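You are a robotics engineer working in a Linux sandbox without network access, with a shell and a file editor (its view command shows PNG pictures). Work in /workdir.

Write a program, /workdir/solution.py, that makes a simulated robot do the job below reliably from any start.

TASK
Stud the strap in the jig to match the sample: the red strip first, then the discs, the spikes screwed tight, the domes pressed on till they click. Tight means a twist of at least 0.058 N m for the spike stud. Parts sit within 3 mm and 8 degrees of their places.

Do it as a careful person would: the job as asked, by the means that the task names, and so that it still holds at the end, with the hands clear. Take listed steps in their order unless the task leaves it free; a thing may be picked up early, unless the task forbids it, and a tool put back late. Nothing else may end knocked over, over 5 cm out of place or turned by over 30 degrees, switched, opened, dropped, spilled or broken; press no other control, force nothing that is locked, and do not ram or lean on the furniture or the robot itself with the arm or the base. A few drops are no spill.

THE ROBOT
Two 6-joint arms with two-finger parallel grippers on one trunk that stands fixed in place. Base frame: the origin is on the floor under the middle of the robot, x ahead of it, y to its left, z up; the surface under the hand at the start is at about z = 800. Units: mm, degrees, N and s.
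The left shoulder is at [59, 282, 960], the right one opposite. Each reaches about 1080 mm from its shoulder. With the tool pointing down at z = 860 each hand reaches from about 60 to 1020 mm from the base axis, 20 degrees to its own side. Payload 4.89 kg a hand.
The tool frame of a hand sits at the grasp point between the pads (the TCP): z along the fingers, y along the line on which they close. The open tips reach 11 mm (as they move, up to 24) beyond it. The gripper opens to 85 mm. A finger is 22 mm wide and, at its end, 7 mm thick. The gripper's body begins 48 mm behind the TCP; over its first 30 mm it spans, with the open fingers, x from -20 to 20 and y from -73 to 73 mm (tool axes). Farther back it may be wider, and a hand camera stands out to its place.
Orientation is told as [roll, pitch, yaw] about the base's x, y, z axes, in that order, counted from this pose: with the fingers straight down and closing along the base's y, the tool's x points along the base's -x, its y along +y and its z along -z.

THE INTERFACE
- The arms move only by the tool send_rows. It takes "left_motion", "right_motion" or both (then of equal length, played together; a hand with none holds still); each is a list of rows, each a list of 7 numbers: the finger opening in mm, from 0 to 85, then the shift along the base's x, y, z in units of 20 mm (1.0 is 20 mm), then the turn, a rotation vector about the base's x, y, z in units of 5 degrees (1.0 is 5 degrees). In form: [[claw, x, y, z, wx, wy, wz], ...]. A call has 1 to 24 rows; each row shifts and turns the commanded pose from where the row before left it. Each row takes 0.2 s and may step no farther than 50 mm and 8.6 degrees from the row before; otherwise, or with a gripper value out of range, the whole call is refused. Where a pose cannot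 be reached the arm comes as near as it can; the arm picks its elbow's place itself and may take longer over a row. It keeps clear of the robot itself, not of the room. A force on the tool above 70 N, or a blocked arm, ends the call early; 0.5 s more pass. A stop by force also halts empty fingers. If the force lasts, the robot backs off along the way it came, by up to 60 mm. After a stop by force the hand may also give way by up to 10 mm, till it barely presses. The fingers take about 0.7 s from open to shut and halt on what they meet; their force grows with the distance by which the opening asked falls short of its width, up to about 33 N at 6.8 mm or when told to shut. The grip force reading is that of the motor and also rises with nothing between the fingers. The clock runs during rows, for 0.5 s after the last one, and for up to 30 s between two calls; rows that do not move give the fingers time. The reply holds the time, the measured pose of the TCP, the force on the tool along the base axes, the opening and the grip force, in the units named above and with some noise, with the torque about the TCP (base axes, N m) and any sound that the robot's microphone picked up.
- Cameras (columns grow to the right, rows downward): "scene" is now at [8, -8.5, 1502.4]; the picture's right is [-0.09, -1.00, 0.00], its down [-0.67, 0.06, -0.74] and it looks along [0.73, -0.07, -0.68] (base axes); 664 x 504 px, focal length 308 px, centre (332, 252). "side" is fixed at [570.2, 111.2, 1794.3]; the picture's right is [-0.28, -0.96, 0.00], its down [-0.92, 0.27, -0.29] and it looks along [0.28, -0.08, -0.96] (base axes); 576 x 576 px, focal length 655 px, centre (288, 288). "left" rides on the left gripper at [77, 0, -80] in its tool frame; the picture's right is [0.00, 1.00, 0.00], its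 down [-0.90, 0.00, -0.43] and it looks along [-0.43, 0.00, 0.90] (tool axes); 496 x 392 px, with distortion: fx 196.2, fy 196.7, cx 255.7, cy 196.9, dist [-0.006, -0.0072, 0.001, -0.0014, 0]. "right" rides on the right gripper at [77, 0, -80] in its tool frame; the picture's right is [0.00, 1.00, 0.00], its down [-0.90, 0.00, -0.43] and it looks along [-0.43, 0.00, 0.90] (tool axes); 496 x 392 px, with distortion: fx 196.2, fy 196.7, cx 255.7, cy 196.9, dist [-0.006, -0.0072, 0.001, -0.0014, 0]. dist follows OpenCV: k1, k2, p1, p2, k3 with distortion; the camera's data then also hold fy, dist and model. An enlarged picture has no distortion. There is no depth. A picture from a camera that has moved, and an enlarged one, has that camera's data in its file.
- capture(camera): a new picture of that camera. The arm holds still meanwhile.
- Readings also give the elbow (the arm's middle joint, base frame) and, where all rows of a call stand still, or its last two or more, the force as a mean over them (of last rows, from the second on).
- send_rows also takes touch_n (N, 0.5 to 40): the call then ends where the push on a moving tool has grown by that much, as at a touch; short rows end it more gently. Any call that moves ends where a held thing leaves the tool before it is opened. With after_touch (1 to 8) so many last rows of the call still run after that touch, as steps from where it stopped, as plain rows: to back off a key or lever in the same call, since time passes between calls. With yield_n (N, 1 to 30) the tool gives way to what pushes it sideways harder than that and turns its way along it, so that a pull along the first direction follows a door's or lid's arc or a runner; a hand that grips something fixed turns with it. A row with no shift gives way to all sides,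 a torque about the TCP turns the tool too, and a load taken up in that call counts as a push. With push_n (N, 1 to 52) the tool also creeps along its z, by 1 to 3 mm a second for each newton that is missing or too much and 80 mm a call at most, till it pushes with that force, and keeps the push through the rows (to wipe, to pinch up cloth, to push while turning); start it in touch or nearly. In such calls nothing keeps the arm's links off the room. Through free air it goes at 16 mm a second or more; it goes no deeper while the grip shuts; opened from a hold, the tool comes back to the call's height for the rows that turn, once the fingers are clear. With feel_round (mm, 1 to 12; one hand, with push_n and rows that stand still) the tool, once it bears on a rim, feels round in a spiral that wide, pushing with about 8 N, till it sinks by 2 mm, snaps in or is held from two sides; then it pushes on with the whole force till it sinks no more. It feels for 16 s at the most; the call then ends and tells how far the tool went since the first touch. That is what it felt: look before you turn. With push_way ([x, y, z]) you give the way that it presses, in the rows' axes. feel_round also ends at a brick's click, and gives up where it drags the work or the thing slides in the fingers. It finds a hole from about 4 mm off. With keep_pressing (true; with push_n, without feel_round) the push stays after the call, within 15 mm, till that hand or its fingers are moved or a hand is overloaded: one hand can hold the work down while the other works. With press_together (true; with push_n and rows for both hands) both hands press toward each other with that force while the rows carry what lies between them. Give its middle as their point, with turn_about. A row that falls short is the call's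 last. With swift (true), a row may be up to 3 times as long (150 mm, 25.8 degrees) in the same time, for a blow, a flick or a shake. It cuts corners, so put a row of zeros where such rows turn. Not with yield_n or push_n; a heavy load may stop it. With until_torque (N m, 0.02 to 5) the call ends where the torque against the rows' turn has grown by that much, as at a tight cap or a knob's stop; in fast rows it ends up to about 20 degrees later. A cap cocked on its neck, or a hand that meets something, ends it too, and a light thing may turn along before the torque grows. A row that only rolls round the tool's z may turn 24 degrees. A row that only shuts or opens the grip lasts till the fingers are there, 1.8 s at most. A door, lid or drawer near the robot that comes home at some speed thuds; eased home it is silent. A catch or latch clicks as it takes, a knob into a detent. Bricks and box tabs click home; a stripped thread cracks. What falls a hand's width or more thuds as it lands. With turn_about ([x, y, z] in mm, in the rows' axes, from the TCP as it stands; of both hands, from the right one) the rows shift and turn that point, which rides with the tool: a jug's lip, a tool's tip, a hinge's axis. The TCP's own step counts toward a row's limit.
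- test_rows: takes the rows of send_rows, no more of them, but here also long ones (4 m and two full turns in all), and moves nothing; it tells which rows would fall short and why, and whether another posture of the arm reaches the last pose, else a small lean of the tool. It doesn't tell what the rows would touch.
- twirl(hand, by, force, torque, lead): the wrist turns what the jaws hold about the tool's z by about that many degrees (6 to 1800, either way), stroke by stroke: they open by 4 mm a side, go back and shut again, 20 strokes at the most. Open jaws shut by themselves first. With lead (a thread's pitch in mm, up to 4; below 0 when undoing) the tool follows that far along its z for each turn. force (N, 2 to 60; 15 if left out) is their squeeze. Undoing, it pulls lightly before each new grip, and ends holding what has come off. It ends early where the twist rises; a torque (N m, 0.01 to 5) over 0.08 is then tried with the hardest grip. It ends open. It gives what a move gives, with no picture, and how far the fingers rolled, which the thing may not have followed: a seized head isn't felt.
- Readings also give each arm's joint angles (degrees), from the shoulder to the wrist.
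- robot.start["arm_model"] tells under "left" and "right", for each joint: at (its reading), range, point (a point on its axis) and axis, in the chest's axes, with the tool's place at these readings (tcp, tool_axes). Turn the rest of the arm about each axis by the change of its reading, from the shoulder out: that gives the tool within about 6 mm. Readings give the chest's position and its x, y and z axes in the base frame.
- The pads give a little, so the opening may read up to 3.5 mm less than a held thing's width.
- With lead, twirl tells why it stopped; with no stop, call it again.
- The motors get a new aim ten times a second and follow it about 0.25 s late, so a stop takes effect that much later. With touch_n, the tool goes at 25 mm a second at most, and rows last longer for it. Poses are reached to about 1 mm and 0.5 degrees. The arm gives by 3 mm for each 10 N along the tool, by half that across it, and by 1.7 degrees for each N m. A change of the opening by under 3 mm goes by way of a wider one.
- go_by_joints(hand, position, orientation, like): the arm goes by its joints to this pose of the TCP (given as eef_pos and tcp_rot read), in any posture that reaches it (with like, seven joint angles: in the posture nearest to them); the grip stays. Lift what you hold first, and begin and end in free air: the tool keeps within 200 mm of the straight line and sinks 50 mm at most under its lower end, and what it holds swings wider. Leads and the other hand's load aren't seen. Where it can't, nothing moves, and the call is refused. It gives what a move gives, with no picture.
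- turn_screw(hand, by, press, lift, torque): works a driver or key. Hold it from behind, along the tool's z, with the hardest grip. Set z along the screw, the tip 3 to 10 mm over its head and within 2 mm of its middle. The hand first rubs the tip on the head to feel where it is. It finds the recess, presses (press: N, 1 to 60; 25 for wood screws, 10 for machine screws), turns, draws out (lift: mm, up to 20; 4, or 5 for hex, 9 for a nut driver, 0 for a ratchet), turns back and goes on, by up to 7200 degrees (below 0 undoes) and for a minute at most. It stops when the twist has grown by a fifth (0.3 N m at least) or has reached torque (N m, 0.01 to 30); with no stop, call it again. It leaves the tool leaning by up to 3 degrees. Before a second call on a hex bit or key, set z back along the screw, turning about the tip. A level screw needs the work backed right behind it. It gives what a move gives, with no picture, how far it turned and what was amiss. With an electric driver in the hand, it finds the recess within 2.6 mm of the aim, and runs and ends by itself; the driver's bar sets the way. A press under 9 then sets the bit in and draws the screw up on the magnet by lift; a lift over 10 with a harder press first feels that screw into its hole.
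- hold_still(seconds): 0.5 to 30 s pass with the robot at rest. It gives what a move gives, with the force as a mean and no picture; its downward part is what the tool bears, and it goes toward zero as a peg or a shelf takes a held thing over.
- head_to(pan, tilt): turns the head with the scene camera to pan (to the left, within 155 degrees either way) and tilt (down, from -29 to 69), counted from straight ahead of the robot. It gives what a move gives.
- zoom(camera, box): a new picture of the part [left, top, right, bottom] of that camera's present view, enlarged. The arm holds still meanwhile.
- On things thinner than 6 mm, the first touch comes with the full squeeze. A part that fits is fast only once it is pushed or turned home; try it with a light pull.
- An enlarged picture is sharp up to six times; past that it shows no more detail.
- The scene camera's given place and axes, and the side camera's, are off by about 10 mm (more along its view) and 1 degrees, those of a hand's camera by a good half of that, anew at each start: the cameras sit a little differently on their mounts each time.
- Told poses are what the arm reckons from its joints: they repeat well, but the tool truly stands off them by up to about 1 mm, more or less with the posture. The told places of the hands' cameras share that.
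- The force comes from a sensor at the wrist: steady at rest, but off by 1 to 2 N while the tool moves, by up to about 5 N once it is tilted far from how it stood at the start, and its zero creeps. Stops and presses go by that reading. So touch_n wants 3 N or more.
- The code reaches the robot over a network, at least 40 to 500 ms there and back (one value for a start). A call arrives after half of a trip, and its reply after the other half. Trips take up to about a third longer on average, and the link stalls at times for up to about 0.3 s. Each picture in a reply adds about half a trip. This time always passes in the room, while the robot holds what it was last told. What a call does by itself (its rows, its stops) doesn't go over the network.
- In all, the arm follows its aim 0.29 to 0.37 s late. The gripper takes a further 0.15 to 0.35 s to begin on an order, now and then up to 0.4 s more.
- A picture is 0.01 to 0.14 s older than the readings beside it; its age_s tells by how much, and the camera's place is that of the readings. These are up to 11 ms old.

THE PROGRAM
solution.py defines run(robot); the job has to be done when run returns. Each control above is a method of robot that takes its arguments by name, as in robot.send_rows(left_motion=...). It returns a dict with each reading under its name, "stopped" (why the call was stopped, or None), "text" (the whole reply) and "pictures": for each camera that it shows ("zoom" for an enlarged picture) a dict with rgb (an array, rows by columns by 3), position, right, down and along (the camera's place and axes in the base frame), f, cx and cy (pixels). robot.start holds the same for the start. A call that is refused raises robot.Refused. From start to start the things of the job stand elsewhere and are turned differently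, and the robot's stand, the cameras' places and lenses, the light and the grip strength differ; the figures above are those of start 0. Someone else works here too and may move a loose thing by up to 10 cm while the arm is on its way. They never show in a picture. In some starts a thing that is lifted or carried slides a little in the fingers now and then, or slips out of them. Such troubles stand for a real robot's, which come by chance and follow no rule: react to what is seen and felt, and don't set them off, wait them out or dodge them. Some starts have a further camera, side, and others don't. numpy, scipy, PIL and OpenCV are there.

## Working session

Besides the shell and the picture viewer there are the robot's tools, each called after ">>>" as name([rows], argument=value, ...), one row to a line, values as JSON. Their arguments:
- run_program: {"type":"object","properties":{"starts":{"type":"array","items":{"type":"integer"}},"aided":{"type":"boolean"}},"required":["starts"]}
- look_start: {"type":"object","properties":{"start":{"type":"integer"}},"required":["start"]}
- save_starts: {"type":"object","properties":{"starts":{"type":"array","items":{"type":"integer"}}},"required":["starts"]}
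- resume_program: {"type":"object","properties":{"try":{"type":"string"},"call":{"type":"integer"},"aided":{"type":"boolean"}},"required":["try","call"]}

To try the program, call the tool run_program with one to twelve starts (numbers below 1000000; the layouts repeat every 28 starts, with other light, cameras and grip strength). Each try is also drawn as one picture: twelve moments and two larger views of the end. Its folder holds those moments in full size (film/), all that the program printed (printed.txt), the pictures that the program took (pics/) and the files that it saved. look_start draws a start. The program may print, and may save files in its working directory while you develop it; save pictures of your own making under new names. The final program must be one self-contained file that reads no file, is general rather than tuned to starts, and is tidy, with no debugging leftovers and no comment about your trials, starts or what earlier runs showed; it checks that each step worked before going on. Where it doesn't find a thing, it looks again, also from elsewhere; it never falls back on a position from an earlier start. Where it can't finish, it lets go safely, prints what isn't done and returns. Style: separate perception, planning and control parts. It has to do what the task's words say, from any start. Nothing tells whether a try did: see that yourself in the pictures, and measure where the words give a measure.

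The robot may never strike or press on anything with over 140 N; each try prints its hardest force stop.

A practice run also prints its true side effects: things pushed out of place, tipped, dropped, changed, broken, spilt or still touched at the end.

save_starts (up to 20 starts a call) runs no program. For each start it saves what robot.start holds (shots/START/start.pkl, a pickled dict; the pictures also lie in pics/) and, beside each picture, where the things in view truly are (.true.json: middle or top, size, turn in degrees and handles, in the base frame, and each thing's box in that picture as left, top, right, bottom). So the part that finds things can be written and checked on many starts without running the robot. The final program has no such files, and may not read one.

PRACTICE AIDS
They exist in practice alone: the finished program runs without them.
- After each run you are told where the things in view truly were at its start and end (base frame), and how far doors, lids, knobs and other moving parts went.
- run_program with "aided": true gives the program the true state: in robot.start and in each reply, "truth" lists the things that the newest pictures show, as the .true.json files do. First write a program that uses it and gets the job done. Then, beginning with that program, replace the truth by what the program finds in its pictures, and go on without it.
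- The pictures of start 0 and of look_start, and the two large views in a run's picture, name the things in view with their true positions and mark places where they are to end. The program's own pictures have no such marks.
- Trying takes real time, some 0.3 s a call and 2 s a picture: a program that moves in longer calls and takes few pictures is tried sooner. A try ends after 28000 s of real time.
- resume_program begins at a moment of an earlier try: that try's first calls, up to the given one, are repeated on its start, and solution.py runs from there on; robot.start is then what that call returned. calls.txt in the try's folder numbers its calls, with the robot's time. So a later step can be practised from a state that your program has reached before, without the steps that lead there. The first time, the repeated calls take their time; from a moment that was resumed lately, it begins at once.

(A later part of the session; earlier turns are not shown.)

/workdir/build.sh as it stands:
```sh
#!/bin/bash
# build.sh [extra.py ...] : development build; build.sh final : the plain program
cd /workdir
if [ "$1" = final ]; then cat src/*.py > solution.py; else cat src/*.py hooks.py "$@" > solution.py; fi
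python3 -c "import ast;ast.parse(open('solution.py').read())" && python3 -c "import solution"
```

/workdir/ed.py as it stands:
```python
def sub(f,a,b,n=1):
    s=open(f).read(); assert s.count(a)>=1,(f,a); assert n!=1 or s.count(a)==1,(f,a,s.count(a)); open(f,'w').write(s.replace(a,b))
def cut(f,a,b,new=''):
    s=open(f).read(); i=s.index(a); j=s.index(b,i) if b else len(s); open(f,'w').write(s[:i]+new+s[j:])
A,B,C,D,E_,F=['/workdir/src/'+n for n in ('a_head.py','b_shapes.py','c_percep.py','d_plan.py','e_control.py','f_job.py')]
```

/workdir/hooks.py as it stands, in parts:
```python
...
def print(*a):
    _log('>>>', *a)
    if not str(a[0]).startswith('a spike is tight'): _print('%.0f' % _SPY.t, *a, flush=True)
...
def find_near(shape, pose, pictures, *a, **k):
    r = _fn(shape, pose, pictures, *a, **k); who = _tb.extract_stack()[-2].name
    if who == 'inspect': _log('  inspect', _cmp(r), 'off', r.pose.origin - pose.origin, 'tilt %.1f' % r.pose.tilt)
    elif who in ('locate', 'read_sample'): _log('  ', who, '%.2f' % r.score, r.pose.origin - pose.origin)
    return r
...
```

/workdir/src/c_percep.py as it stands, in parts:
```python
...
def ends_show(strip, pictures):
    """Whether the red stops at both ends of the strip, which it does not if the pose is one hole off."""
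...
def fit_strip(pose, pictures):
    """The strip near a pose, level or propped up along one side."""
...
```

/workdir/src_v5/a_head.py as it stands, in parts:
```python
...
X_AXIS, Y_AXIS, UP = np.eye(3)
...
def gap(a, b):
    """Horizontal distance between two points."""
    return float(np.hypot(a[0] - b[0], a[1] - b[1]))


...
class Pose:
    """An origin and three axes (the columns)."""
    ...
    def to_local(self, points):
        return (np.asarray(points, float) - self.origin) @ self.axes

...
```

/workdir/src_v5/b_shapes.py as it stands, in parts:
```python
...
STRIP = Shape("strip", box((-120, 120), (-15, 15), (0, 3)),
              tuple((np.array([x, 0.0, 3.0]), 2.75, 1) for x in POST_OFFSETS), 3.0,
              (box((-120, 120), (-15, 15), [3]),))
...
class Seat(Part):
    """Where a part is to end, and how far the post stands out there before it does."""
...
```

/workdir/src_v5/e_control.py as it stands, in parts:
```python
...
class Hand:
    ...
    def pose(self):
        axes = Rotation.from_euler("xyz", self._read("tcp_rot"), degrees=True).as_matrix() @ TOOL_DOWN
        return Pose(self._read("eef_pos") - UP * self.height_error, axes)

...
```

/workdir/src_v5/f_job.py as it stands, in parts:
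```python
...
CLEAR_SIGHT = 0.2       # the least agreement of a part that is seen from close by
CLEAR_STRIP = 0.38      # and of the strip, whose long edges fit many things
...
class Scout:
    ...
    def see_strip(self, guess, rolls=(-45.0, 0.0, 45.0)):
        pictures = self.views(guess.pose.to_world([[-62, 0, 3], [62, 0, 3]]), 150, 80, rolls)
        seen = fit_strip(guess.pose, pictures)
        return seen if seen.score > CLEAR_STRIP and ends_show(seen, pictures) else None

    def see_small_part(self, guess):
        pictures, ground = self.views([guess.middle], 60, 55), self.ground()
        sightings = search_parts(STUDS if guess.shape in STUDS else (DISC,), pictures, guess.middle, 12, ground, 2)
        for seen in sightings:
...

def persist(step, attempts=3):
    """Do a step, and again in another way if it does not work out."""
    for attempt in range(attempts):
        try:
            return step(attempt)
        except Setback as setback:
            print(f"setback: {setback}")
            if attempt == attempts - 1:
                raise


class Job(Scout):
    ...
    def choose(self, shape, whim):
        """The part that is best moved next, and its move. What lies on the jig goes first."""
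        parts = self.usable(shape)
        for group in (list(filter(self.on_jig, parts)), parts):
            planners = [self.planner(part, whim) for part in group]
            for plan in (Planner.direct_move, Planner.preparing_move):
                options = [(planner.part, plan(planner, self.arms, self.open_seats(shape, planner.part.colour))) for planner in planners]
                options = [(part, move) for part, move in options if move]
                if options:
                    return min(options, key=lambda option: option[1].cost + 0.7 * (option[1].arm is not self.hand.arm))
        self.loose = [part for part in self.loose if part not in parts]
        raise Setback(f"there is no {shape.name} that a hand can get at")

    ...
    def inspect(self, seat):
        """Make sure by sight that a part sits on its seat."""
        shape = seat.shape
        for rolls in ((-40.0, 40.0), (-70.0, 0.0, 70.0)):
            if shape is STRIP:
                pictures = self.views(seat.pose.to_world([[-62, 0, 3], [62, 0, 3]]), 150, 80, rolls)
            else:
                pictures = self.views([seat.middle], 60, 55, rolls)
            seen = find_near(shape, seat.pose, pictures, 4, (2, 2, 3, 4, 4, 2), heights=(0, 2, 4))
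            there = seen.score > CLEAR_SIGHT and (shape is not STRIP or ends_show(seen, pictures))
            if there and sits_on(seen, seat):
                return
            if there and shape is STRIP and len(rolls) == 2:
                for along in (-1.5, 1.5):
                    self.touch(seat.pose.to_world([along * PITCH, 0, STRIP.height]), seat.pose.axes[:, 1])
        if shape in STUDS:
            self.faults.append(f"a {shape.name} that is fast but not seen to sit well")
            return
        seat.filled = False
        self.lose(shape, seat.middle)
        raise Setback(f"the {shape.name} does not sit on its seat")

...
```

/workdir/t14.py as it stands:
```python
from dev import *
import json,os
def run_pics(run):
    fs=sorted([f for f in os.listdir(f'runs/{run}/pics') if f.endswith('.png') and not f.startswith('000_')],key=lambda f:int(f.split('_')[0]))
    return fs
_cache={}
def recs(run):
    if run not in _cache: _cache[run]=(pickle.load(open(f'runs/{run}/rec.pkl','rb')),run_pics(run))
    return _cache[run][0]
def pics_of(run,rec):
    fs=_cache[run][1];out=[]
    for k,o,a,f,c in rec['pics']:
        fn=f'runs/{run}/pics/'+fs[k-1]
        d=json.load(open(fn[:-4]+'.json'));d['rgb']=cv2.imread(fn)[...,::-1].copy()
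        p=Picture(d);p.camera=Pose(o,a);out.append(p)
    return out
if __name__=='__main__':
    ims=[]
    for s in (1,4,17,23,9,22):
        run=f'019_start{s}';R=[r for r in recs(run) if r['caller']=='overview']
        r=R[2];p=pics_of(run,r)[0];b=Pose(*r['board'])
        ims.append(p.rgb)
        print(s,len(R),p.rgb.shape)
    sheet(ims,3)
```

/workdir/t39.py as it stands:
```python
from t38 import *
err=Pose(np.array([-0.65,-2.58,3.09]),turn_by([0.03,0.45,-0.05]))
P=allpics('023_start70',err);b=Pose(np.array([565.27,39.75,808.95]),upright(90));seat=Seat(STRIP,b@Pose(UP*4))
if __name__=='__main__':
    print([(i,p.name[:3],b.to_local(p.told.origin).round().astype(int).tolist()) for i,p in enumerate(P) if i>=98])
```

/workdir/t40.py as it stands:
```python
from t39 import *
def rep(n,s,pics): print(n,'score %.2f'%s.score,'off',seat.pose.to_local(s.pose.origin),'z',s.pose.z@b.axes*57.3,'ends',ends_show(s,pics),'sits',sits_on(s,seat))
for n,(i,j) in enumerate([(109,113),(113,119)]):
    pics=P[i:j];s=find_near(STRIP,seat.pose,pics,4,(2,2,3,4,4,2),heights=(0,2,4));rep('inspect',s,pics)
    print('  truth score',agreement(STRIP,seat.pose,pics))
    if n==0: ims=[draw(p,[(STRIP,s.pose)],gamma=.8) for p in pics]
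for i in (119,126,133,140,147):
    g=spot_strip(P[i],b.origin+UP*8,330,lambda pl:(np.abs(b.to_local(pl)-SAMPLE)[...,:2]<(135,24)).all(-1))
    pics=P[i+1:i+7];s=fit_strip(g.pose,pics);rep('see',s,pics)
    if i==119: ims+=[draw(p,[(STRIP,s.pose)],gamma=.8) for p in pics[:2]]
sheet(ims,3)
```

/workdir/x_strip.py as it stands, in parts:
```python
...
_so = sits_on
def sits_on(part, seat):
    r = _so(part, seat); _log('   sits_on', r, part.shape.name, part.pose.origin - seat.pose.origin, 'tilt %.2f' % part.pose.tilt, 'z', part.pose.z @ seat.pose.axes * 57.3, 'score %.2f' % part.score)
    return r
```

View /workdir/v/a.png

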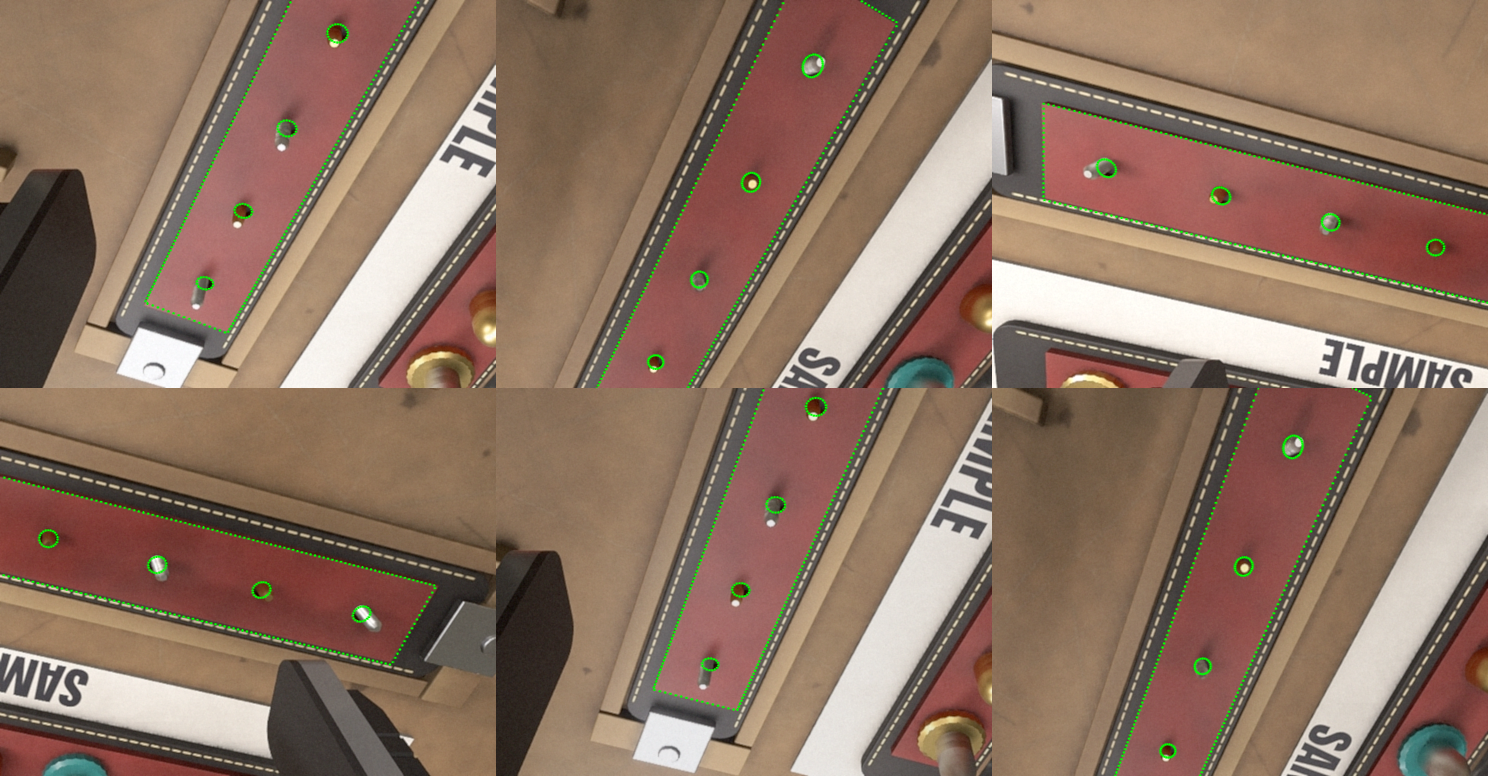

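```bash
cd /workdir && python3 - <<'E'
from ed import *
sub(F,'''        seen = fit_strip(guess.pose, pictures)
        return seen if seen.score > CLEAR_STRIP and ends_show(seen, pictures) else None
''','''        seen = fit_strip(guess.pose, pictures)
        if seen.score > CLEAR_STRIP and ends_show(seen, pictures):
            return seen
        seen = see_at_seat(self.seats[0], pictures)
        return seen if seen and sits_on(seen, self.seats[0]) else None
''')
cut(F,"def sits_on(part, seat):","def persist(",'''def see_at_seat(seat, pictures):
    """The part that shows on or just over a seat, or None."""
    seen = find_near(seat.shape, seat.pose, pictures, 4, (2, 2, 3, 4, 4, 2), heights=(0, 2, 4))
    return seen if seen.score > CLEAR_SIGHT and (seat.shape is not STRIP or ends_show(seen, pictures)) else None


def sits_on(part, seat):
    offset = part.pose.origin - seat.pose.origin
    if part.shape is STRIP:
        _, sideways, upward = np.abs(part.pose.axes[:, 0] @ seat.pose.axes) * 120
        if sideways > 3.0 or upward > 1.5 or offset[2] > 1.0:
            return False
    return np.hypot(*offset[:2]) < 3.0 and abs(offset[2]) < 1.8 and part.pose.tilt < 7.0


''')
sub(F,'''            seen = find_near(shape, seat.pose, pictures, 4, (2, 2, 3, 4, 4, 2), heights=(0, 2, 4))
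            there = seen.score > CLEAR_SIGHT and (shape is not STRIP or ends_show(seen, pictures))
            if there and sits_on(seen, seat):
                return
            if there and shape is STRIP and len(rolls) == 2:
''','''            seen = see_at_seat(seat, pictures)
            if seen and sits_on(seen, seat):
                return
            if seen and shape is STRIP and len(rolls) == 2:
''')
sub(F,'f"there is no {shape.name} that a hand can get at"','f"no {shape.name} was found that a hand can get at"')
E
sed -i "s/if who == 'inspect'/if who == 'see_at_seat'/" hooks.py
cat > t41.py <<'E'
from t14 import *
import multiprocessing as mp
def cases():
    out=[]
    for run in sorted(r for r in os.listdir('runs') if r[:3] in('019','020','022','024')):
        for i,r in enumerate(recs(run)):
            if len(r['targets'])==2 and r['caller'] in('inspect','see_strip'): out.append((run,i))
    return out
def job(c):
    run,i=c;r=recs(run)[i];b=Pose(*r['board']);seat=Seat(STRIP,b@Pose(UP*4))
    if gap(r['targets'].mean(0),b.origin)>40: return
    P=pics_of(run,r);T=[t for t in r['truth'] if 'red leather' in t['name']]
    s=see_at_seat(seat,P)
    tr=(b.to_local(T[0]['centre']).round().tolist(),T[0].get('tilt')) if T else None
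    if s is None: return run,i,r['caller'],tr,None
    return run,i,r['caller'],tr,bool(sits_on(s,seat)),'%.2f'%s.score,seat.pose.to_local(s.pose.origin).round(1),(s.pose.axes[:,0]@seat.pose.axes*120)[1:].round(1),'%.1f'%s.pose.tilt
if __name__=='__main__':
    with mp.Pool(2) as p: R=p.map(job,cases())
    for r in filter(None,R): print(*r)
E
python3 t41.py; cat >> t40.py <<'E'
for i,j in [(109,113),(113,119)]+[(k+1,k+7) for k in (119,126,133,140,147)]:
    s=see_at_seat(seat,P[i:j]);print(s and (round(s.score,2),sits_on(s,seat)))
E
python3 t40.py | tail -7
```

```text
019_start11 31 inspect ([-0.0, 0.0, 6.0], 0) True 0.43 [-0.3  0.  -0.5] [-0.4  0.2] 0.1
019_start2 82 inspect ([1.0, 0.0, 5.0], 0) True 0.45 [ 0.   0.5 -0.7] [-0.1  0.2] 0.1
019_start22 37 inspect ([1.0, -1.0, 4.0], 0) True 0.46 [ 0.3  0.2 -0.7] [ 0.1 -0.2] 0.4
019_start25 31 inspect ([-1.0, -0.0, 6.0], 0) True 0.43 [ 0.2  0.  -0.6] [ 0.1 -0.2] 0.7
019_start3 33 inspect ([-34.0, -1.0, 8.0], 1) None
019_start3 36 inspect ([-33.0, -0.0, 8.0], 1) None
019_start5 86 inspect ([-0.0, -0.0, 6.0], 0) True 0.39 [-0.3 -0.6 -0.3] [-0.2  0.1] 0.0
019_start6 56 inspect ([1.0, 0.0, 6.0], 0) True 0.46 [ 0.1  0.  -0.3] [ 0.6 -0.2] 0.2
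019_start9 57 inspect ([0.0, 0.0, 5.0], 0) True 0.43 [ 0.3 -0.2 -0.3] [0.4 0. ] 0.0
020_start29 61 inspect ([0.0, -1.0, 5.0], 0) True 0.42 [0.4 0.2 0.7] [0.8 0.6] 1.1
020_start30 32 inspect ([-1.0, -1.0, 5.0], 0) True 0.39 [-0.  -0.2 -0.5] [0.8 0.2] 0.3
020_start32 33 inspect ([1.0, -0.0, 5.0], 0) True 0.40 [-0.4  0.5 -0.6] [0.2 0.3] 0.4
020_start34 32 inspect ([-1.0, -0.0, 5.0], 0) True 0.44 [ 0.3  0.2 -0.4] [-0.1 -0.1] 0.1
020_start35 34 inspect ([1.0, -0.0, 5.0], 0) True 0.47 [ 0.4 -0.3 -0.3] [-0.5 -0.3] 0.2
020_start36 34 inspect ([0.0, 0.0, 5.0], 0) True 0.43 [ 0.2 -0.1 -0.3] [ 0.2 -0. ] 0.4
020_start37 33 inspect ([0.0, 1.0, 5.0], 0) True 0.45 [-0.   0.3 -0.3] [ 0.3 -0. ] 0.0
020_start39 32 inspect ([-0.0, -0.0, 5.0], 0) True 0.47 [-0.5 -0.2 -0.4] [0.1 0.1] 0.1
020_start50 31 inspect ([1.0, 1.0, 5.0], 0) True 0.42 [-0.3  0.6 -0. ] [0.2 0. ] 0.1
020_start51 35 inspect ([1.0, -1.0, 5.0], 0) True 0.38 [-0.6 -0.7 -0.4] [0.1 0.2] 0.2
020_start53 35 inspect ([-1.0, -0.0, 5.0], 0) True 0.43 [-0.1  0.5 -0.1] [-0.8 -0. ] 0.1
022_start31 28 inspect ([-2.0, -0.0, 5.0], 0) True 0.40 [-0.6 -0.7 -0.4] [-0.2  0.2] 0.3
022_start33 57 inspect ([-0.0, -1.0, 6.0], 0) False 0.34 [ 0.1 -0.7  1.1] [0.5 1.3] 3.7
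022_start33 58 inspect ([-0.0, -1.0, 6.0], 0) True 0.40 [-0.1 -0.7 -0.2] [0.2 0.2] 0.3
022_start38 36 inspect ([0.0, 1.0, 5.0], 0) True 0.47 [ 0.7 -0.2 -0.5] [-0.  -0.1] 0.1
024_start126 16 inspect ([-1.0, -1.0, 6.0], 0) True 0.44 [-0.3 -0.1 -0.4] [-0.2 -0. ] 0.4
024_start58 16 inspect ([-1.0, -1.0, 5.0], 0) True 0.37 [-0.3 -1.  -0.4] [-0.3 -0. ] 4.1
024_start58 17 inspect ([-1.0, -1.0, 5.0], 0) True 0.40 [-0.1 -0.6 -0.3] [-0.3 -0. ] 0.2
024_start70 19 inspect ([1.0, 0.0, 5.0], 0) True 0.42 [ 0.4 -0.1 -0.8] [ 0.4 -0.3] 0.5
024_start98 16 inspect ([-0.0, -1.0, 5.0], 0) True 0.44 [-0.2  0.2 -0.3] [-0.4 -0.4] 0.2
(0.37, True)
(0.4, True)
(0.38, True)
(0.38, True)
(0.38, True)
(0.38, True)
(0.36, True)
```

```bash
cd /workdir && ./build.sh final && python3 chk.py | head -1 && cp src/* src_v5/ && printf '_INJECT = 0.0\n_CAP = 3600\n' > x_plain.py && ./build.sh x_plain.py
```

```text
undefined set()
```

>>> run_program(starts=[76,77,71,57,67,83,86,87,73,79,60,65], aided=true)

```text
start 76: the program ran to its end; ended at 1199 s after 740 calls; force stops 0; side effects: none; picture: runs/025_start76/film.png
truly, at the start (base frame, mm): red leather strip middle [915.0, -40.0, 818.0], turned 90.0 degrees; brass concho disc middle [875.0, -240.0, 819.0], turned -90.0 degrees; teal concho disc middle [875.0, -300.0, 819.0], turned -90.0 degrees; teal concho disc middle [800.0, -240.0, 819.0], turned -90.0 degrees; brass concho disc middle [800.0, -300.0, 819.0], turned -90.0 degrees; spike stud middle [946.0, 293.0, 806.0], turned -177.0 degrees; spike stud middle [811.0, 283.0, 813.0], turned -42.0 degrees; spike stud middle [858.0, 127.0, 822.0], turned -73.0 degrees; spike stud middle [906.0, 162.0, 822.0], turned 147.0 degrees; dome stud middle [941.0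, 322.0, 807.0], turned 90.0 degrees; dome stud middle [787.0, 221.0, 816.0], turned 139.0 degrees; dome stud middle [710.0, 286.0, 807.0], turned 1.0 degrees; pencil middle [550.0, -280.0, 804.0], turned -22.0 degrees; eraser middle [600.0, -400.0, 806.0], turned -40.0 degrees; red tie string middle [358.0, -246.0, 801.0]; rubber stamp middle [720.0, -410.0, 839.0], turned -65.0 degrees
truly, at the end (base frame, mm): red leather strip middle [836.0, -38.0, 814.0], turned 90.0 degrees; brass concho disc middle [835.0, 65.0, 818.0], turned -76.0 degrees; teal concho disc middle [835.0, -71.0, 818.0], turned -76.0 degrees; teal concho disc middle [834.0, -3.0, 818.0], turned -76.0 degrees; brass concho disc middle [836.0, -139.0, 818.0], turned -75.0 degrees; spike stud middle [835.0, -140.0, 833.0], turned -162.0 degrees; spike stud middle [835.0, -4.0, 833.0], turned 176.0 degrees; spike stud middle [835.0, -72.0, 833.0], turned -6.0 degrees; spike stud middle [835.0, 64.0, 833.0], turned -64.0 degrees; dome stud middle [835.0, 30.0, 823.0], turned 1.0 degrees; dome stud middle [835.0, -38.0, 823.0], turned 110.0 degrees; dome stud middle [835.0, -106.0, 823.0], turned -24.0 degrees; amber ballpoint pen middle [544.0, 572.0, 804.0], turned -7.0 degrees; foil wrapped pen middle [541.0, 562.0, 805.0], turned -8.0 degrees; capped marker middle [420.0, -480.0, 810.0], turned -28.0 degrees; curved wooden ruler middle [620.0, 720.0, 804.0], turned -90.0 degrees
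1192 the strap is studded like the sample
1199 end 201 pictures inject 0

start 77: the program ran to its end; ended at 1364 s after 764 calls; force stops 0; side effects: none; picture: runs/025_start77/film.png
truly, at the start (base frame, mm): red leather strip middle [915.0, 10.0, 818.0], turned 90.0 degrees; brass concho disc middle [875.0, -190.0, 819.0], turned -90.0 degrees; teal concho disc middle [875.0, -250.0, 819.0], turned -90.0 degrees; teal concho disc middle [800.0, -190.0, 819.0], turned -90.0 degrees; brass concho disc middle [800.0, -250.0, 819.0], turned -90.0 degrees; spike stud middle [799.0, 337.0, 813.0], turned -115.0 degrees; spike stud middle [933.0, 261.0, 822.0], turned -93.0 degrees; spike stud middle [934.0, 159.0, 822.0], turned 104.0 degrees; spike stud middle [751.0, 302.0, 822.0], turned 136.0 degrees; dome stud middle [938.0, 393.0, 808.0], turned -162.0 degrees; dome stud middle [860.0, 239.0, 816.0], turned -104.0 degrees; dome stud middle [945.0, 333.0, 807.0], turned -66.0 degrees; tape measure middle [576.0, 347.0, 808.0], its own corners [[521.0, 605.0, 812.0], [644.0, -16.0, 816.0], [644.0, -15.0, 800.0], [522.0, 594.0, 800.0]], 50% lying open; pencil middle [550.0, -230.0, 804.0], turned -22.0 degrees; jacket picture sheet middle [446.0, 447.0, 800.0], its own corners [[302.0, 501.0, 800.0], [375.0, 309.0, 800.0], [590.0, 393.0, 800.0], [517.0, 584.0, 800.0]], 100% lying open; white armhole pattern middle [365.0, 147.0, 800.0], turned -90.0 degrees
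truly, at the end (base frame, mm): red leather strip middle [836.0, 12.0, 814.0], turned 90.0 degrees; brass concho disc middle [836.0, 113.0, 818.0], turned -61.0 degrees; teal concho disc middle [836.0, -22.0, 818.0], turned -75.0 degrees; teal concho disc middle [837.0, 45.0, 818.0], turned -74.0 degrees; brass concho disc middle [836.0, -91.0, 818.0], turned -74.0 degrees; spike stud middle [836.0, -23.0, 833.0], turned -83.0 degrees; spike stud middle [836.0, 113.0, 833.0], turned 43.0 degrees; spike stud middle [836.0, -91.0, 833.0], turned -127.0 degrees; spike stud middle [836.0, 45.0, 833.0], turned -96.0 degrees; dome stud middle [836.0, 79.0, 823.0], turned 60.0 degrees; dome stud middle [836.0, 11.0, 823.0], turned -74.0 degrees; dome stud middle [836.0, -57.0, 823.0], turned 150.0 degrees; foil wrapped pen middle [541.0, 612.0, 805.0], turned -8.0 degrees; amber ballpoint pen middle [544.0, 622.0, 804.0], turned -7.0 degrees; card trimming middle [368.0, 546.0, 800.0], its own corners [[287.0, 630.0, 800.0], [370.0, 533.0, 801.0], [457.0, 471.0, 801.0], [442.0, 489.0, 801.0]], 100% lying open; waist tab pattern middle [605.0, 522.0, 803.0], turned -90.0 degrees
1208 setback: the dome would not go on its post
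1358 the strap is studded like the sample
1364 end 210 pictures inject 0

start 71: the program ran to its end; ended at 1275 s after 716 calls; force stops 0; side effects: none; picture: runs/025_start71/film.png
truly, at the start (base frame, mm): red leather strip middle [915.0, -40.0, 818.0], turned 90.0 degrees; brass concho disc middle [875.0, -240.0, 819.0], turned -90.0 degrees; teal concho disc middle [875.0, -300.0, 819.0], turned -90.0 degrees; teal concho disc middle [800.0, -240.0, 819.0], turned -90.0 degrees; brass concho disc middle [800.0, -300.0, 819.0], turned -90.0 degrees; spike stud middle [844.0, 320.0, 814.0], turned -67.0 degrees; spike stud middle [910.0, 123.0, 822.0], turned 30.0 degrees; spike stud middle [851.0, 272.0, 813.0], turned 139.0 degrees; spike stud middle [777.0, 176.0, 822.0], turned 109.0 degrees; dome stud middle [917.0, 153.0, 816.0], turned -172.0 degrees; dome stud middle [787.0, 230.0, 816.0], turned 97.0 degrees; dome stud middle [679.0, 218.0, 807.0], turned 107.0 degrees; pencil middle [550.0, -280.0, 804.0], turned -22.0 degrees; rubber stamp middle [720.0, -410.0, 839.0], turned -65.0 degrees; eraser middle [600.0, -400.0, 806.0], turned -40.0 degrees; tape measure middle [576.0, 297.0, 808.0], its own corners [[522.0, 555.0, 812.0], [644.0, -66.0, 816.0], [644.0, -65.0, 800.0], [522.0, 544.0, 800.0]], 50% lying open
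truly, at the end (base frame, mm): red leather strip middle [834.0, -41.0, 814.0], turned 90.0 degrees; brass concho disc middle [835.0, 61.0, 818.0], turned -75.0 degrees; teal concho disc middle [835.0, -75.0, 818.0], turned -77.0 degrees; teal concho disc middle [836.0, -7.0, 818.0], turned -77.0 degrees; brass concho disc middle [835.0, -143.0, 818.0], turned -76.0 degrees; spike stud middle [835.0, 61.0, 833.0], turned 65.0 degrees; spike stud middle [835.0, -75.0, 833.0], turned 114.0 degrees; spike stud middle [835.0, -143.0, 833.0], turned -42.0 degrees; spike stud middle [835.0, -7.0, 833.0], turned -105.0 degrees; dome stud middle [835.0, -109.0, 823.0], turned 130.0 degrees; dome stud middle [835.0, 27.0, 823.0], turned 38.0 degrees; dome stud middle [835.0, -41.0, 823.0], turned 107.0 degrees; amber ballpoint pen middle [544.0, 572.0, 804.0], turned -7.0 degrees; foil wrapped pen middle [541.0, 562.0, 805.0], turned -8.0 degrees; capped marker middle [420.0, -480.0, 810.0], turned -28.0 degrees; curved wooden ruler middle [620.0, 720.0, 804.0], turned -90.0 degrees
1267 the strap is studded like the sample
1275 end 198 pictures inject 0

start 57: the program ran to its end; ended at 1161 s after 746 calls; force stops 0; side effects: none; picture: runs/025_start57/film.png
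truly, at the start (base frame, mm): red leather strip middle [965.0, -90.0, 818.0], turned 90.0 degrees; brass concho disc middle [925.0, -290.0, 819.0], turned -90.0 degrees; teal concho disc middle [925.0, -350.0, 819.0], turned -90.0 degrees; teal concho disc middle [850.0, -290.0, 819.0], turned -90.0 degrees; brass concho disc middle [850.0, -350.0, 819.0], turned -90.0 degrees; spike stud middle [831.0, 152.0, 822.0], turned 178.0 degrees; spike stud middle [939.0, 239.0, 813.0], turned 12.0 degrees; spike stud middle [900.0, 261.0, 814.0], turned 110.0 degrees; spike stud middle [771.0, 114.0, 822.0], turned 36.0 degrees; dome stud middle [780.0, 202.0, 816.0], turned 122.0 degrees; dome stud middle [903.0, 129.0, 816.0], turned -26.0 degrees; dome stud middle [773.0, 156.0, 816.0], turned -151.0 degrees; pencil middle [600.0, -330.0, 804.0], turned -22.0 degrees; tape measure middle [626.0, 247.0, 808.0], its own corners [[572.0, 505.0, 812.0], [694.0, -116.0, 816.0], [694.0, -115.0, 800.0], [572.0, 494.0, 800.0]], 50% lying open; red tie string middle [408.0, -296.0, 801.0]; jacket picture sheet middle [496.0, 347.0, 800.0], its own corners [[352.0, 401.0, 800.0], [425.0, 209.0, 800.0], [640.0, 292.0, 800.0], [567.0, 484.0, 800.0]], 100% lying open
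truly, at the end (base frame, mm): red leather strip middle [884.0, -91.0, 814.0], turned 90.0 degrees; brass concho disc middle [884.0, 11.0, 818.0], turned -53.0 degrees; teal concho disc middle [883.0, -125.0, 818.0], turned -72.0 degrees; teal concho disc middle [884.0, -57.0, 818.0], turned -75.0 degrees; brass concho disc middle [885.0, -193.0, 818.0], turned -89.0 degrees; spike stud middle [884.0, -125.0, 833.0], turned -53.0 degrees; spike stud middle [884.0, -57.0, 833.0], turned -154.0 degrees; spike stud middle [884.0, 11.0, 833.0], turned -121.0 degrees; spike stud middle [884.0, -193.0, 833.0], turned 163.0 degrees; dome stud middle [884.0, -23.0, 823.0], turned 65.0 degrees; dome stud middle [884.0, -91.0, 823.0], turned -83.0 degrees; dome stud middle [884.0, -159.0, 823.0], turned -114.0 degrees; capped marker middle [470.0, -530.0, 810.0], turned -28.0 degrees; large cream card middle [477.0, -535.0, 800.0], turned -90.0 degrees; small cream card middle [467.0, -528.0, 801.0], turned -90.0 degrees; amber ballpoint pen middle [594.0, 522.0, 804.0], turned -7.0 degrees
1153 the strap is studded like the sample
1161 end 204 pictures inject 0

start 67: the program ran to its end; ended at 1470 s after 756 calls; force stops 0; side effects: none; picture: runs/025_start67/film.png
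truly, at the start (base frame, mm): red leather strip middle [965.0, 60.0, 818.0], turned 90.0 degrees; brass concho disc middle [925.0, -140.0, 819.0], turned -90.0 degrees; teal concho disc middle [925.0, -200.0, 819.0], turned -90.0 degrees; teal concho disc middle [850.0, -140.0, 819.0], turned -90.0 degrees; brass concho disc middle [850.0, -200.0, 819.0], turned -90.0 degrees; spike stud middle [906.0, 233.0, 822.0], turned -109.0 degrees; spike stud middle [798.0, 395.0, 805.0], turned -175.0 degrees; spike stud middle [864.0, 316.0, 822.0], turned -134.0 degrees; spike stud middle [908.0, 386.0, 806.0], turned -8.0 degrees; dome stud middle [923.0, 307.0, 816.0], turned 105.0 degrees; dome stud middle [812.0, 441.0, 808.0], turned -151.0 degrees; dome stud middle [975.0, 208.0, 816.0], turned -118.0 degrees; pencil middle [600.0, -180.0, 804.0], turned -22.0 degrees; white armhole pattern middle [415.0, 197.0, 800.0], turned -90.0 degrees; red tie string middle [408.0, -146.0, 801.0]; eraser middle [650.0, -300.0, 806.0], turned -40.0 degrees
truly, at the end (base frame, mm): red leather strip middle [885.0, 61.0, 814.0], turned 90.0 degrees; brass concho disc middle [886.0, 163.0, 818.0], turned -63.0 degrees; teal concho disc middle [885.0, 28.0, 818.0], turned -76.0 degrees; teal concho disc middle [885.0, 95.0, 818.0], turned -64.0 degrees; brass concho disc middle [885.0, -40.0, 818.0], turned -75.0 degrees; spike stud middle [885.0, 95.0, 833.0], turned -9.0 degrees; spike stud middle [885.0, -41.0, 833.0], turned -66.0 degrees; spike stud middle [885.0, 163.0, 833.0], turned -1.0 degrees; spike stud middle [885.0, 27.0, 833.0], turned -71.0 degrees; dome stud middle [885.0, 61.0, 823.0], turned 135.0 degrees; dome stud middle [885.0, 129.0, 823.0], turned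 149.0 degrees; dome stud middle [885.0, -7.0, 823.0], turned -165.0 degrees; card trimming middle [418.0, 596.0, 800.0], its own corners [[337.0, 680.0, 800.0], [420.0, 583.0, 801.0], [507.0, 521.0, 801.0], [492.0, 539.0, 801.0]], 100% lying open; foil wrapped pen middle [591.0, 662.0, 805.0], turned -8.0 degrees; amber ballpoint pen middle [594.0, 672.0, 804.0], turned -7.0 degrees; jacket picture sheet middle [496.0, 497.0, 800.0], its own corners [[352.0, 551.0, 800.0], [425.0, 359.0, 800.0], [640.0, 443.0, 800.0], [567.0, 634.0, 800.0]], 100% lying open
1464 the strap is studded like the sample
1470 end 204 pictures inject 0

start 83: the program ran to its end; ended at 1197 s after 724 calls; force stops 0; side effects: none; picture: runs/025_start83/film.png
truly, at the start (base frame, mm): red leather strip middle [915.0, -140.0, 818.0], turned 90.0 degrees; brass concho disc middle [875.0, -340.0, 819.0], turned -90.0 degrees; teal concho disc middle [875.0, -400.0, 819.0], turned -90.0 degrees; teal concho disc middle [800.0, -340.0, 819.0], turned -90.0 degrees; brass concho disc middle [800.0, -400.0, 819.0], turned -90.0 degrees; spike stud middle [715.0, 189.0, 813.0], turned -99.0 degrees; spike stud middle [862.0, 150.0, 822.0], turned -26.0 degrees; spike stud middle [720.0, 91.0, 822.0], turned -172.0 degrees; spike stud middle [846.0, 183.0, 813.0], turned 88.0 degrees; dome stud middle [790.0, 87.0, 816.0], turned -13.0 degrees; dome stud middle [906.0, 140.0, 816.0], turned 163.0 degrees; dome stud middle [932.0, 211.0, 807.0], turned 56.0 degrees; tape measure middle [576.0, 197.0, 808.0], its own corners [[522.0, 455.0, 812.0], [644.0, -166.0, 816.0], [644.0, -165.0, 800.0], [522.0, 444.0, 800.0]], 50% lying open; pencil middle [550.0, -380.0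, 804.0], turned -22.0 degrees; pocket flap pattern middle [590.0, 329.0, 804.0], turned -90.0 degrees; pocket facing pattern middle [608.0, 371.0, 802.0], turned -90.0 degrees
truly, at the end (base frame, mm): red leather strip middle [836.0, -139.0, 814.0], turned 90.0 degrees; brass concho disc middle [834.0, -38.0, 818.0], turned -75.0 degrees; teal concho disc middle [835.0, -173.0, 818.0], turned -60.0 degrees; teal concho disc middle [836.0, -105.0, 818.0], turned -78.0 degrees; brass concho disc middle [836.0, -241.0, 818.0], turned -77.0 degrees; spike stud middle [835.0, -174.0, 833.0], turned -21.0 degrees; spike stud middle [835.0, -38.0, 833.0], turned 113.0 degrees; spike stud middle [835.0, -242.0, 833.0], turned -53.0 degrees; spike stud middle [835.0, -106.0, 833.0], turned -72.0 degrees; dome stud middle [835.0, -208.0, 823.0], turned 61.0 degrees; dome stud middle [835.0, -72.0, 823.0], turned 122.0 degrees; dome stud middle [835.0, -140.0, 823.0], turned -20.0 degrees; capped marker middle [420.0, -580.0, 810.0], turned -28.0 degrees; large cream card middle [427.0, -585.0, 800.0], turned -90.0 degrees; small cream card middle [417.0, -578.0, 801.0], turned -90.0 degrees; curved wooden ruler middle [620.0, 620.0, 804.0], turned -90.0 degrees
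1190 the strap is studded like the sample
1197 end 201 pictures inject 0

start 86: the program ran to its end; ended at 1657 s after 841 calls; force stops 0; side effects: none; picture: runs/025_start86/film.png
truly, at the start (base frame, mm): red leather strip middle [485.0, 40.0, 818.0], turned -90.0 degrees; brass concho disc middle [525.0, 240.0, 819.0], turned 90.0 degrees; teal concho disc middle [525.0, 300.0, 819.0], turned 90.0 degrees; teal concho disc middle [600.0, 240.0, 819.0], turned 90.0 degrees; brass concho disc middle [600.0, 300.0, 819.0], turned 90.0 degrees; spike stud middle [610.0, -189.0, 822.0], turned -53.0 degrees; spike stud middle [713.0, -243.0, 805.0], turned -102.0 degrees; spike stud middle [562.0, -197.0, 822.0], turned 78.0 degrees; spike stud middle [471.0, -276.0, 813.0], turned 66.0 degrees; dome stud middle [493.0, -240.0, 816.0], turned 180.0 degrees; dome stud middle [673.0, -185.0, 816.0], turned -120.0 degrees; dome stud middle [492.0, -152.0, 816.0], turned -28.0 degrees; blank pattern card middle [562.0, -465.0, 801.0], turned 90.0 degrees; waist strap middle [565.0, 40.0, 817.0], turned -90.0 degrees; studding board middle [565.0, 40.0, 810.0], turned -90.0 degrees; sample card middle [645.0, 40.0, 828.0], turned -90.0 degrees
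truly, at the end (base frame, mm): red leather strip middle [566.0, 42.0, 814.0], turned -90.0 degrees; brass concho disc middle [566.0, -60.0, 818.0], turned 44.0 degrees; teal concho disc middle [565.0, 77.0, 818.0], turned 62.0 degrees; teal concho disc middle [566.0, 8.0, 818.0], turned 74.0 degrees; brass concho disc middle [565.0, 145.0, 818.0], turned 77.0 degrees; spike stud middle [565.0, -60.0, 833.0], turned 97.0 degrees; spike stud middle [565.0, 76.0, 833.0], turned 15.0 degrees; spike stud middle [565.0, 8.0, 833.0], turned -115.0 degrees; spike stud middle [565.0, 144.0, 833.0], turned -86.0 degrees; dome stud middle [565.0, -26.0, 823.0], turned 164.0 degrees; dome stud middle [565.0, 110.0, 823.0], turned -15.0 degrees; dome stud middle [565.0, 42.0, 823.0], turned 1.0 degrees; pen pot middle [500.0, 540.0, 849.0], turned 90.0 degrees; iron pattern weight middle [565.0, 445.0, 824.0], turned 90.0 degrees; blank pattern card middle [562.0, -465.0, 801.0], turned 90.0 degrees; iron pattern weight middle [490.0, 400.0, 824.0], turned 90.0 degrees
1650 the strap is studded like the sample
1657 end 243 pictures inject 0

start 87: the program ran to its end; ended at 1153 s after 701 calls; force stops 0; side effects: none; picture: runs/025_start87/film.png
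truly, at the start (base frame, mm): red leather strip middle [535.0, 90.0, 818.0], turned -90.0 degrees; brass concho disc middle [575.0, 290.0, 819.0], turned 90.0 degrees; teal concho disc middle [575.0, 350.0, 819.0], turned 90.0 degrees; teal concho disc middle [650.0, 290.0, 819.0], turned 90.0 degrees; brass concho disc middle [650.0, 350.0, 819.0], turned 90.0 degrees; spike stud middle [686.0, -128.0, 822.0], turned -163.0 degrees; spike stud middle [692.0, -180.0, 822.0], turned -44.0 degrees; spike stud middle [589.0, -90.0, 822.0], turned 110.0 degrees; spike stud middle [630.0, -210.0, 822.0], turned 135.0 degrees; dome stud middle [592.0, -245.0, 808.0], turned -20.0 degrees; dome stud middle [745.0, -204.0, 807.0], turned -91.0 degrees; dome stud middle [600.0, -176.0, 816.0], turned 160.0 degrees; waist strap middle [615.0, 90.0, 817.0], turned -90.0 degrees; studding board middle [615.0, 90.0, 810.0], turned -90.0 degrees; blank pattern card middle [525.0, -417.0, 801.0], turned 100.0 degrees; sample card middle [695.0, 90.0, 828.0], turned -90.0 degrees
truly, at the end (base frame, mm): red leather strip middle [615.0, 89.0, 814.0], turned -90.0 degrees; brass concho disc middle [615.0, -13.0, 818.0], turned 76.0 degrees; teal concho disc middle [613.0, 123.0, 818.0], turned 71.0 degrees; teal concho disc middle [613.0, 54.0, 818.0], turned 72.0 degrees; brass concho disc middle [615.0, 190.0, 818.0], turned 73.0 degrees; spike stud middle [614.0, 123.0, 833.0], turned 4.0 degrees; spike stud middle [614.0, 55.0, 833.0], turned 136.0 degrees; spike stud middle [614.0, 191.0, 833.0], turned -33.0 degrees; spike stud middle [614.0, -13.0, 833.0], turned -65.0 degrees; dome stud middle [614.0, 89.0, 823.0], turned 26.0 degrees; dome stud middle [614.0,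 157.0, 823.0], turned -150.0 degrees; dome stud middle [614.0, 21.0, 823.0], turned -170.0 degrees; pen pot middle [550.0, 590.0, 849.0], turned 90.0 degrees; iron pattern weight middle [540.0, 450.0, 824.0], turned 90.0 degrees; iron pattern weight middle [615.0, 495.0, 824.0], turned 90.0 degrees; blank pattern card middle [525.0, -417.0, 801.0], turned 100.0 degrees
1147 the strap is studded like the sample
1153 end 189 pictures inject 0

start 73: the program ran to its end; ended at 1305 s after 828 calls; force stops 0; side effects: none; picture: runs/025_start73/film.png
truly, at the start (base frame, mm): red leather strip middle [485.0, 40.0, 818.0], turned -90.0 degrees; brass concho disc middle [525.0, 240.0, 819.0], turned 90.0 degrees; teal concho disc middle [525.0, 300.0, 819.0], turned 90.0 degrees; teal concho disc middle [600.0, 240.0, 819.0], turned 90.0 degrees; brass concho disc middle [600.0, 300.0, 819.0], turned 90.0 degrees; spike stud middle [543.0, -254.0, 822.0], turned -73.0 degrees; spike stud middle [510.0, -288.0, 806.0], turned -174.0 degrees; spike stud middle [641.0, -210.0, 822.0], turned -152.0 degrees; spike stud middle [589.0, -274.0, 813.0], turned 33.0 degrees; dome stud middle [717.0, -206.0, 807.0], turned -92.0 degrees; dome stud middle [452.0, -264.0, 816.0], turned 154.0 degrees; dome stud middle [505.0, -174.0, 816.0], turned 72.0 degrees; blank pattern card middle [562.0, -465.0, 801.0], turned 90.0 degrees; pocket flap pattern middle [810.0, -429.0, 804.0], turned 90.0 degrees; pocket facing pattern middle [792.0, -471.0, 802.0], turned 90.0 degrees; waist tab pattern middle [795.0, -472.0, 803.0], turned 90.0 degrees
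truly, at the end (base frame, mm): red leather strip middle [566.0, 39.0, 814.0], turned -90.0 degrees; brass concho disc middle [565.0, -62.0, 818.0], turned 43.0 degrees; teal concho disc middle [566.0, 73.0, 818.0], turned 73.0 degrees; teal concho disc middle [566.0, 6.0, 818.0], turned 75.0 degrees; brass concho disc middle [566.0, 141.0, 818.0], turned 73.0 degrees; spike stud middle [565.0, 5.0, 833.0], turned 104.0 degrees; spike stud middle [565.0, 73.0, 833.0], turned -143.0 degrees; spike stud middle [565.0, -63.0, 833.0], turned 23.0 degrees; spike stud middle [565.0, 141.0, 833.0], turned 128.0 degrees; dome stud middle [565.0, 107.0, 823.0], turned 15.0 degrees; dome stud middle [565.0, 39.0, 823.0], turned -161.0 degrees; dome stud middle [565.0, -29.0, 823.0], turned 102.0 degrees; pen pot middle [500.0, 540.0, 849.0], turned 90.0 degrees; blank pattern card middle [562.0, -465.0, 801.0], turned 90.0 degrees; iron pattern weight middle [565.0, 445.0, 824.0], turned 90.0 degrees; iron pattern weight middle [490.0, 400.0, 824.0], turned 90.0 degrees
1241 setback: the dome would not go on its post
1301 the strap is studded like the sample
1305 end 225 pictures inject 0

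start 79: the program ran to its end; ended at 1357 s after 801 calls; force stops 0; side effects: none; picture: runs/025_start79/film.png
truly, at the start (base frame, mm): red leather strip middle [535.0, 90.0, 818.0], turned -90.0 degrees; brass concho disc middle [575.0, 290.0, 819.0], turned 90.0 degrees; teal concho disc middle [575.0, 350.0, 819.0], turned 90.0 degrees; teal concho disc middle [650.0, 290.0, 819.0], turned 90.0 degrees; brass concho disc middle [650.0, 350.0, 819.0], turned 90.0 degrees; spike stud middle [507.0, -68.0, 822.0], turned -65.0 degrees; spike stud middle [515.0, -168.0, 822.0], turned 68.0 degrees; spike stud middle [757.0, -175.0, 805.0], turned 115.0 degrees; spike stud middle [642.0, -78.0, 822.0], turned 93.0 degrees; dome stud middle [568.0, -242.0, 808.0], turned -15.0 degrees; dome stud middle [583.0, -108.0, 816.0], turned 84.0 degrees; dome stud middle [641.0, -198.0, 816.0], turned 41.0 degrees; rubber stamp middle [730.0, 460.0, 839.0], turned 115.0 degrees; iron pattern weight middle [540.0, 450.0, 824.0], turned 90.0 degrees; iron pattern weight middle [615.0, 495.0, 824.0], turned 90.0 degrees; pen pot middle [550.0, 590.0, 849.0], turned 90.0 degrees
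truly, at the end (base frame, mm): red leather strip middle [613.0, 88.0, 814.0], turned -90.0 degrees; brass concho disc middle [613.0, -14.0, 818.0], turned 73.0 degrees; teal concho disc middle [613.0, 122.0, 818.0], turned 73.0 degrees; teal concho disc middle [613.0, 53.0, 818.0], turned 75.0 degrees; brass concho disc middle [614.0, 190.0, 818.0], turned 76.0 degrees; spike stud middle [614.0, 122.0, 833.0], turned 97.0 degrees; spike stud middle [614.0, -14.0, 833.0], turned -130.0 degrees; spike stud middle [614.0, 54.0, 833.0], turned -157.0 degrees; spike stud middle [614.0, 190.0, 833.0], turned -51.0 degrees; dome stud middle [614.0, 156.0, 823.0], turned 45.0 degrees; dome stud middle [614.0, 88.0, 823.0], turned 54.0 degrees; dome stud middle [614.0, 20.0, 823.0], turned 88.0 degrees; pen pot middle [550.0, 590.0, 849.0], turned 90.0 degrees; iron pattern weight middle [540.0, 450.0, 824.0], turned 90.0 degrees; iron pattern weight middle [615.0, 495.0, 824.0], turned 90.0 degrees; blank pattern card middle [564.0, -411.0, 801.0], turned 98.0 degrees
977 setback: no spike was found that a hand can get at
1350 the strap is studded like the sample
1356 end 234 pictures inject 0

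start 60: the program ran to its end; ended at 1279 s after 839 calls; force stops 0; side effects: none; picture: runs/025_start60/film.png
truly, at the start (base frame, mm): red leather strip middle [915.0, -140.0, 818.0], turned 90.0 degrees; brass concho disc middle [875.0, -340.0, 819.0], turned -90.0 degrees; teal concho disc middle [875.0, -400.0, 819.0], turned -90.0 degrees; teal concho disc middle [800.0, -340.0, 819.0], turned -90.0 degrees; brass concho disc middle [800.0, -400.0, 819.0], turned -90.0 degrees; spike stud middle [753.0, 199.0, 814.0], turned -88.0 degrees; spike stud middle [809.0, 96.0, 822.0], turned -109.0 degrees; spike stud middle [788.0, 182.0, 813.0], turned -33.0 degrees; spike stud middle [905.0, 42.0, 822.0], turned 18.0 degrees; dome stud middle [886.0, 74.0, 816.0], turned -38.0 degrees; dome stud middle [916.0, 107.0, 816.0], turned 111.0 degrees; dome stud middle [832.0, 195.0, 807.0], turned 3.0 degrees; tape measure middle [576.0, 197.0, 808.0], its own corners [[522.0, 455.0, 812.0], [644.0, -166.0, 816.0], [644.0, -165.0, 800.0], [522.0, 444.0, 800.0]], 50% lying open; jacket picture sheet middle [446.0, 297.0, 800.0], its own corners [[302.0, 351.0, 800.0], [375.0, 159.0, 800.0], [590.0, 242.0, 800.0], [517.0, 434.0, 800.0]], 100% lying open; pocket flap pattern middle [590.0, 329.0, 804.0], turned -90.0 degrees; white armhole pattern middle [365.0, -3.0, 800.0], turned -90.0 degrees
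truly, at the end (base frame, mm): red leather strip middle [836.0, -141.0, 814.0], turned 90.0 degrees; brass concho disc middle [836.0, -39.0, 818.0], turned -75.0 degrees; teal concho disc middle [836.0, -174.0, 818.0], turned -60.0 degrees; teal concho disc middle [837.0, -106.0, 818.0], turned -75.0 degrees; brass concho disc middle [836.0, -243.0, 818.0], turned -76.0 degrees; spike stud middle [836.0, -39.0, 833.0], turned 41.0 degrees; spike stud middle [836.0, -243.0, 833.0], turned 16.0 degrees; spike stud middle [836.0, -175.0, 833.0], turned 171.0 degrees; spike stud middle [836.0, -107.0, 833.0], turned 154.0 degrees; dome stud middle [836.0, -209.0, 823.0], turned 5.0 degrees; dome stud middle [836.0, -73.0, 823.0], turned 115.0 degrees; dome stud middle [836.0, -141.0, 823.0], turned 173.0 degrees; capped marker middle [420.0, -580.0, 810.0], turned -28.0 degrees; large cream card middle [427.0, -585.0, 800.0], turned -90.0 degrees; small cream card middle [417.0, -578.0, 801.0], turned -90.0 degrees; curved wooden ruler middle [620.0, 620.0, 804.0], turned -90.0 degrees
1274 the strap is studded like the sample
1279 end 246 pictures inject 0

start 65: the program ran to its end; ended at 1404 s after 757 calls; force stops 0; side effects: none; picture: runs/025_start65/film.png
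truly, at the start (base frame, mm): red leather strip middle [915.0, -40.0, 818.0], turned 90.0 degrees; brass concho disc middle [875.0, -240.0, 819.0], turned -90.0 degrees; teal concho disc middle [875.0, -300.0, 819.0], turned -90.0 degrees; teal concho disc middle [800.0, -240.0, 819.0], turned -90.0 degrees; brass concho disc middle [800.0, -300.0, 819.0], turned -90.0 degrees; spike stud middle [942.0, 197.0, 822.0], turned -50.0 degrees; spike stud middle [920.0, 165.0, 822.0], turned -25.0 degrees; spike stud middle [924.0, 277.0, 813.0], turned 23.0 degrees; spike stud middle [888.0, 294.0, 806.0], turned 173.0 degrees; dome stud middle [848.0, 290.0, 807.0], turned 162.0 degrees; dome stud middle [719.0, 212.0, 816.0], turned -125.0 degrees; dome stud middle [768.0, 248.0, 816.0], turned 110.0 degrees; tape measure middle [576.0, 297.0, 808.0], its own corners [[522.0, 555.0, 812.0], [644.0, -66.0, 816.0], [644.0, -65.0, 800.0], [522.0, 544.0, 800.0]], 50% lying open; pencil middle [550.0, -280.0, 804.0], turned -22.0 degrees; white armhole pattern middle [365.0, 97.0, 800.0], turned -90.0 degrees; red tie string middle [358.0, -246.0, 801.0]
truly, at the end (base frame, mm): red leather strip middle [834.0, -41.0, 814.0], turned 90.0 degrees; brass concho disc middle [834.0, 63.0, 818.0], turned -76.0 degrees; teal concho disc middle [834.0, -74.0, 818.0], turned -74.0 degrees; teal concho disc middle [834.0, -6.0, 818.0], turned -76.0 degrees; brass concho disc middle [834.0, -142.0, 818.0], turned -72.0 degrees; spike stud middle [834.0, -6.0, 833.0], turned 78.0 degrees; spike stud middle [834.0, 62.0, 833.0], turned 110.0 degrees; spike stud middle [834.0, -74.0, 833.0], turned 144.0 degrees; spike stud middle [834.0, -142.0, 833.0], turned -102.0 degrees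; dome stud middle [834.0, -108.0, 823.0], turned 36.0 degrees; dome stud middle [834.0, -40.0, 823.0], turned -170.0 degrees; dome stud middle [834.0, 28.0, 823.0], turned -10.0 degrees; amber ballpoint pen middle [544.0, 572.0, 804.0], turned -7.0 degrees; foil wrapped pen middle [541.0, 562.0, 805.0], turned -8.0 degrees; capped marker middle [420.0, -480.0, 810.0], turned -28.0 degrees; curved wooden ruler middle [620.0, 720.0, 804.0], turned -90.0 degrees
1396 the strap is studded like the sample
1404 end 210 pictures inject 0
```

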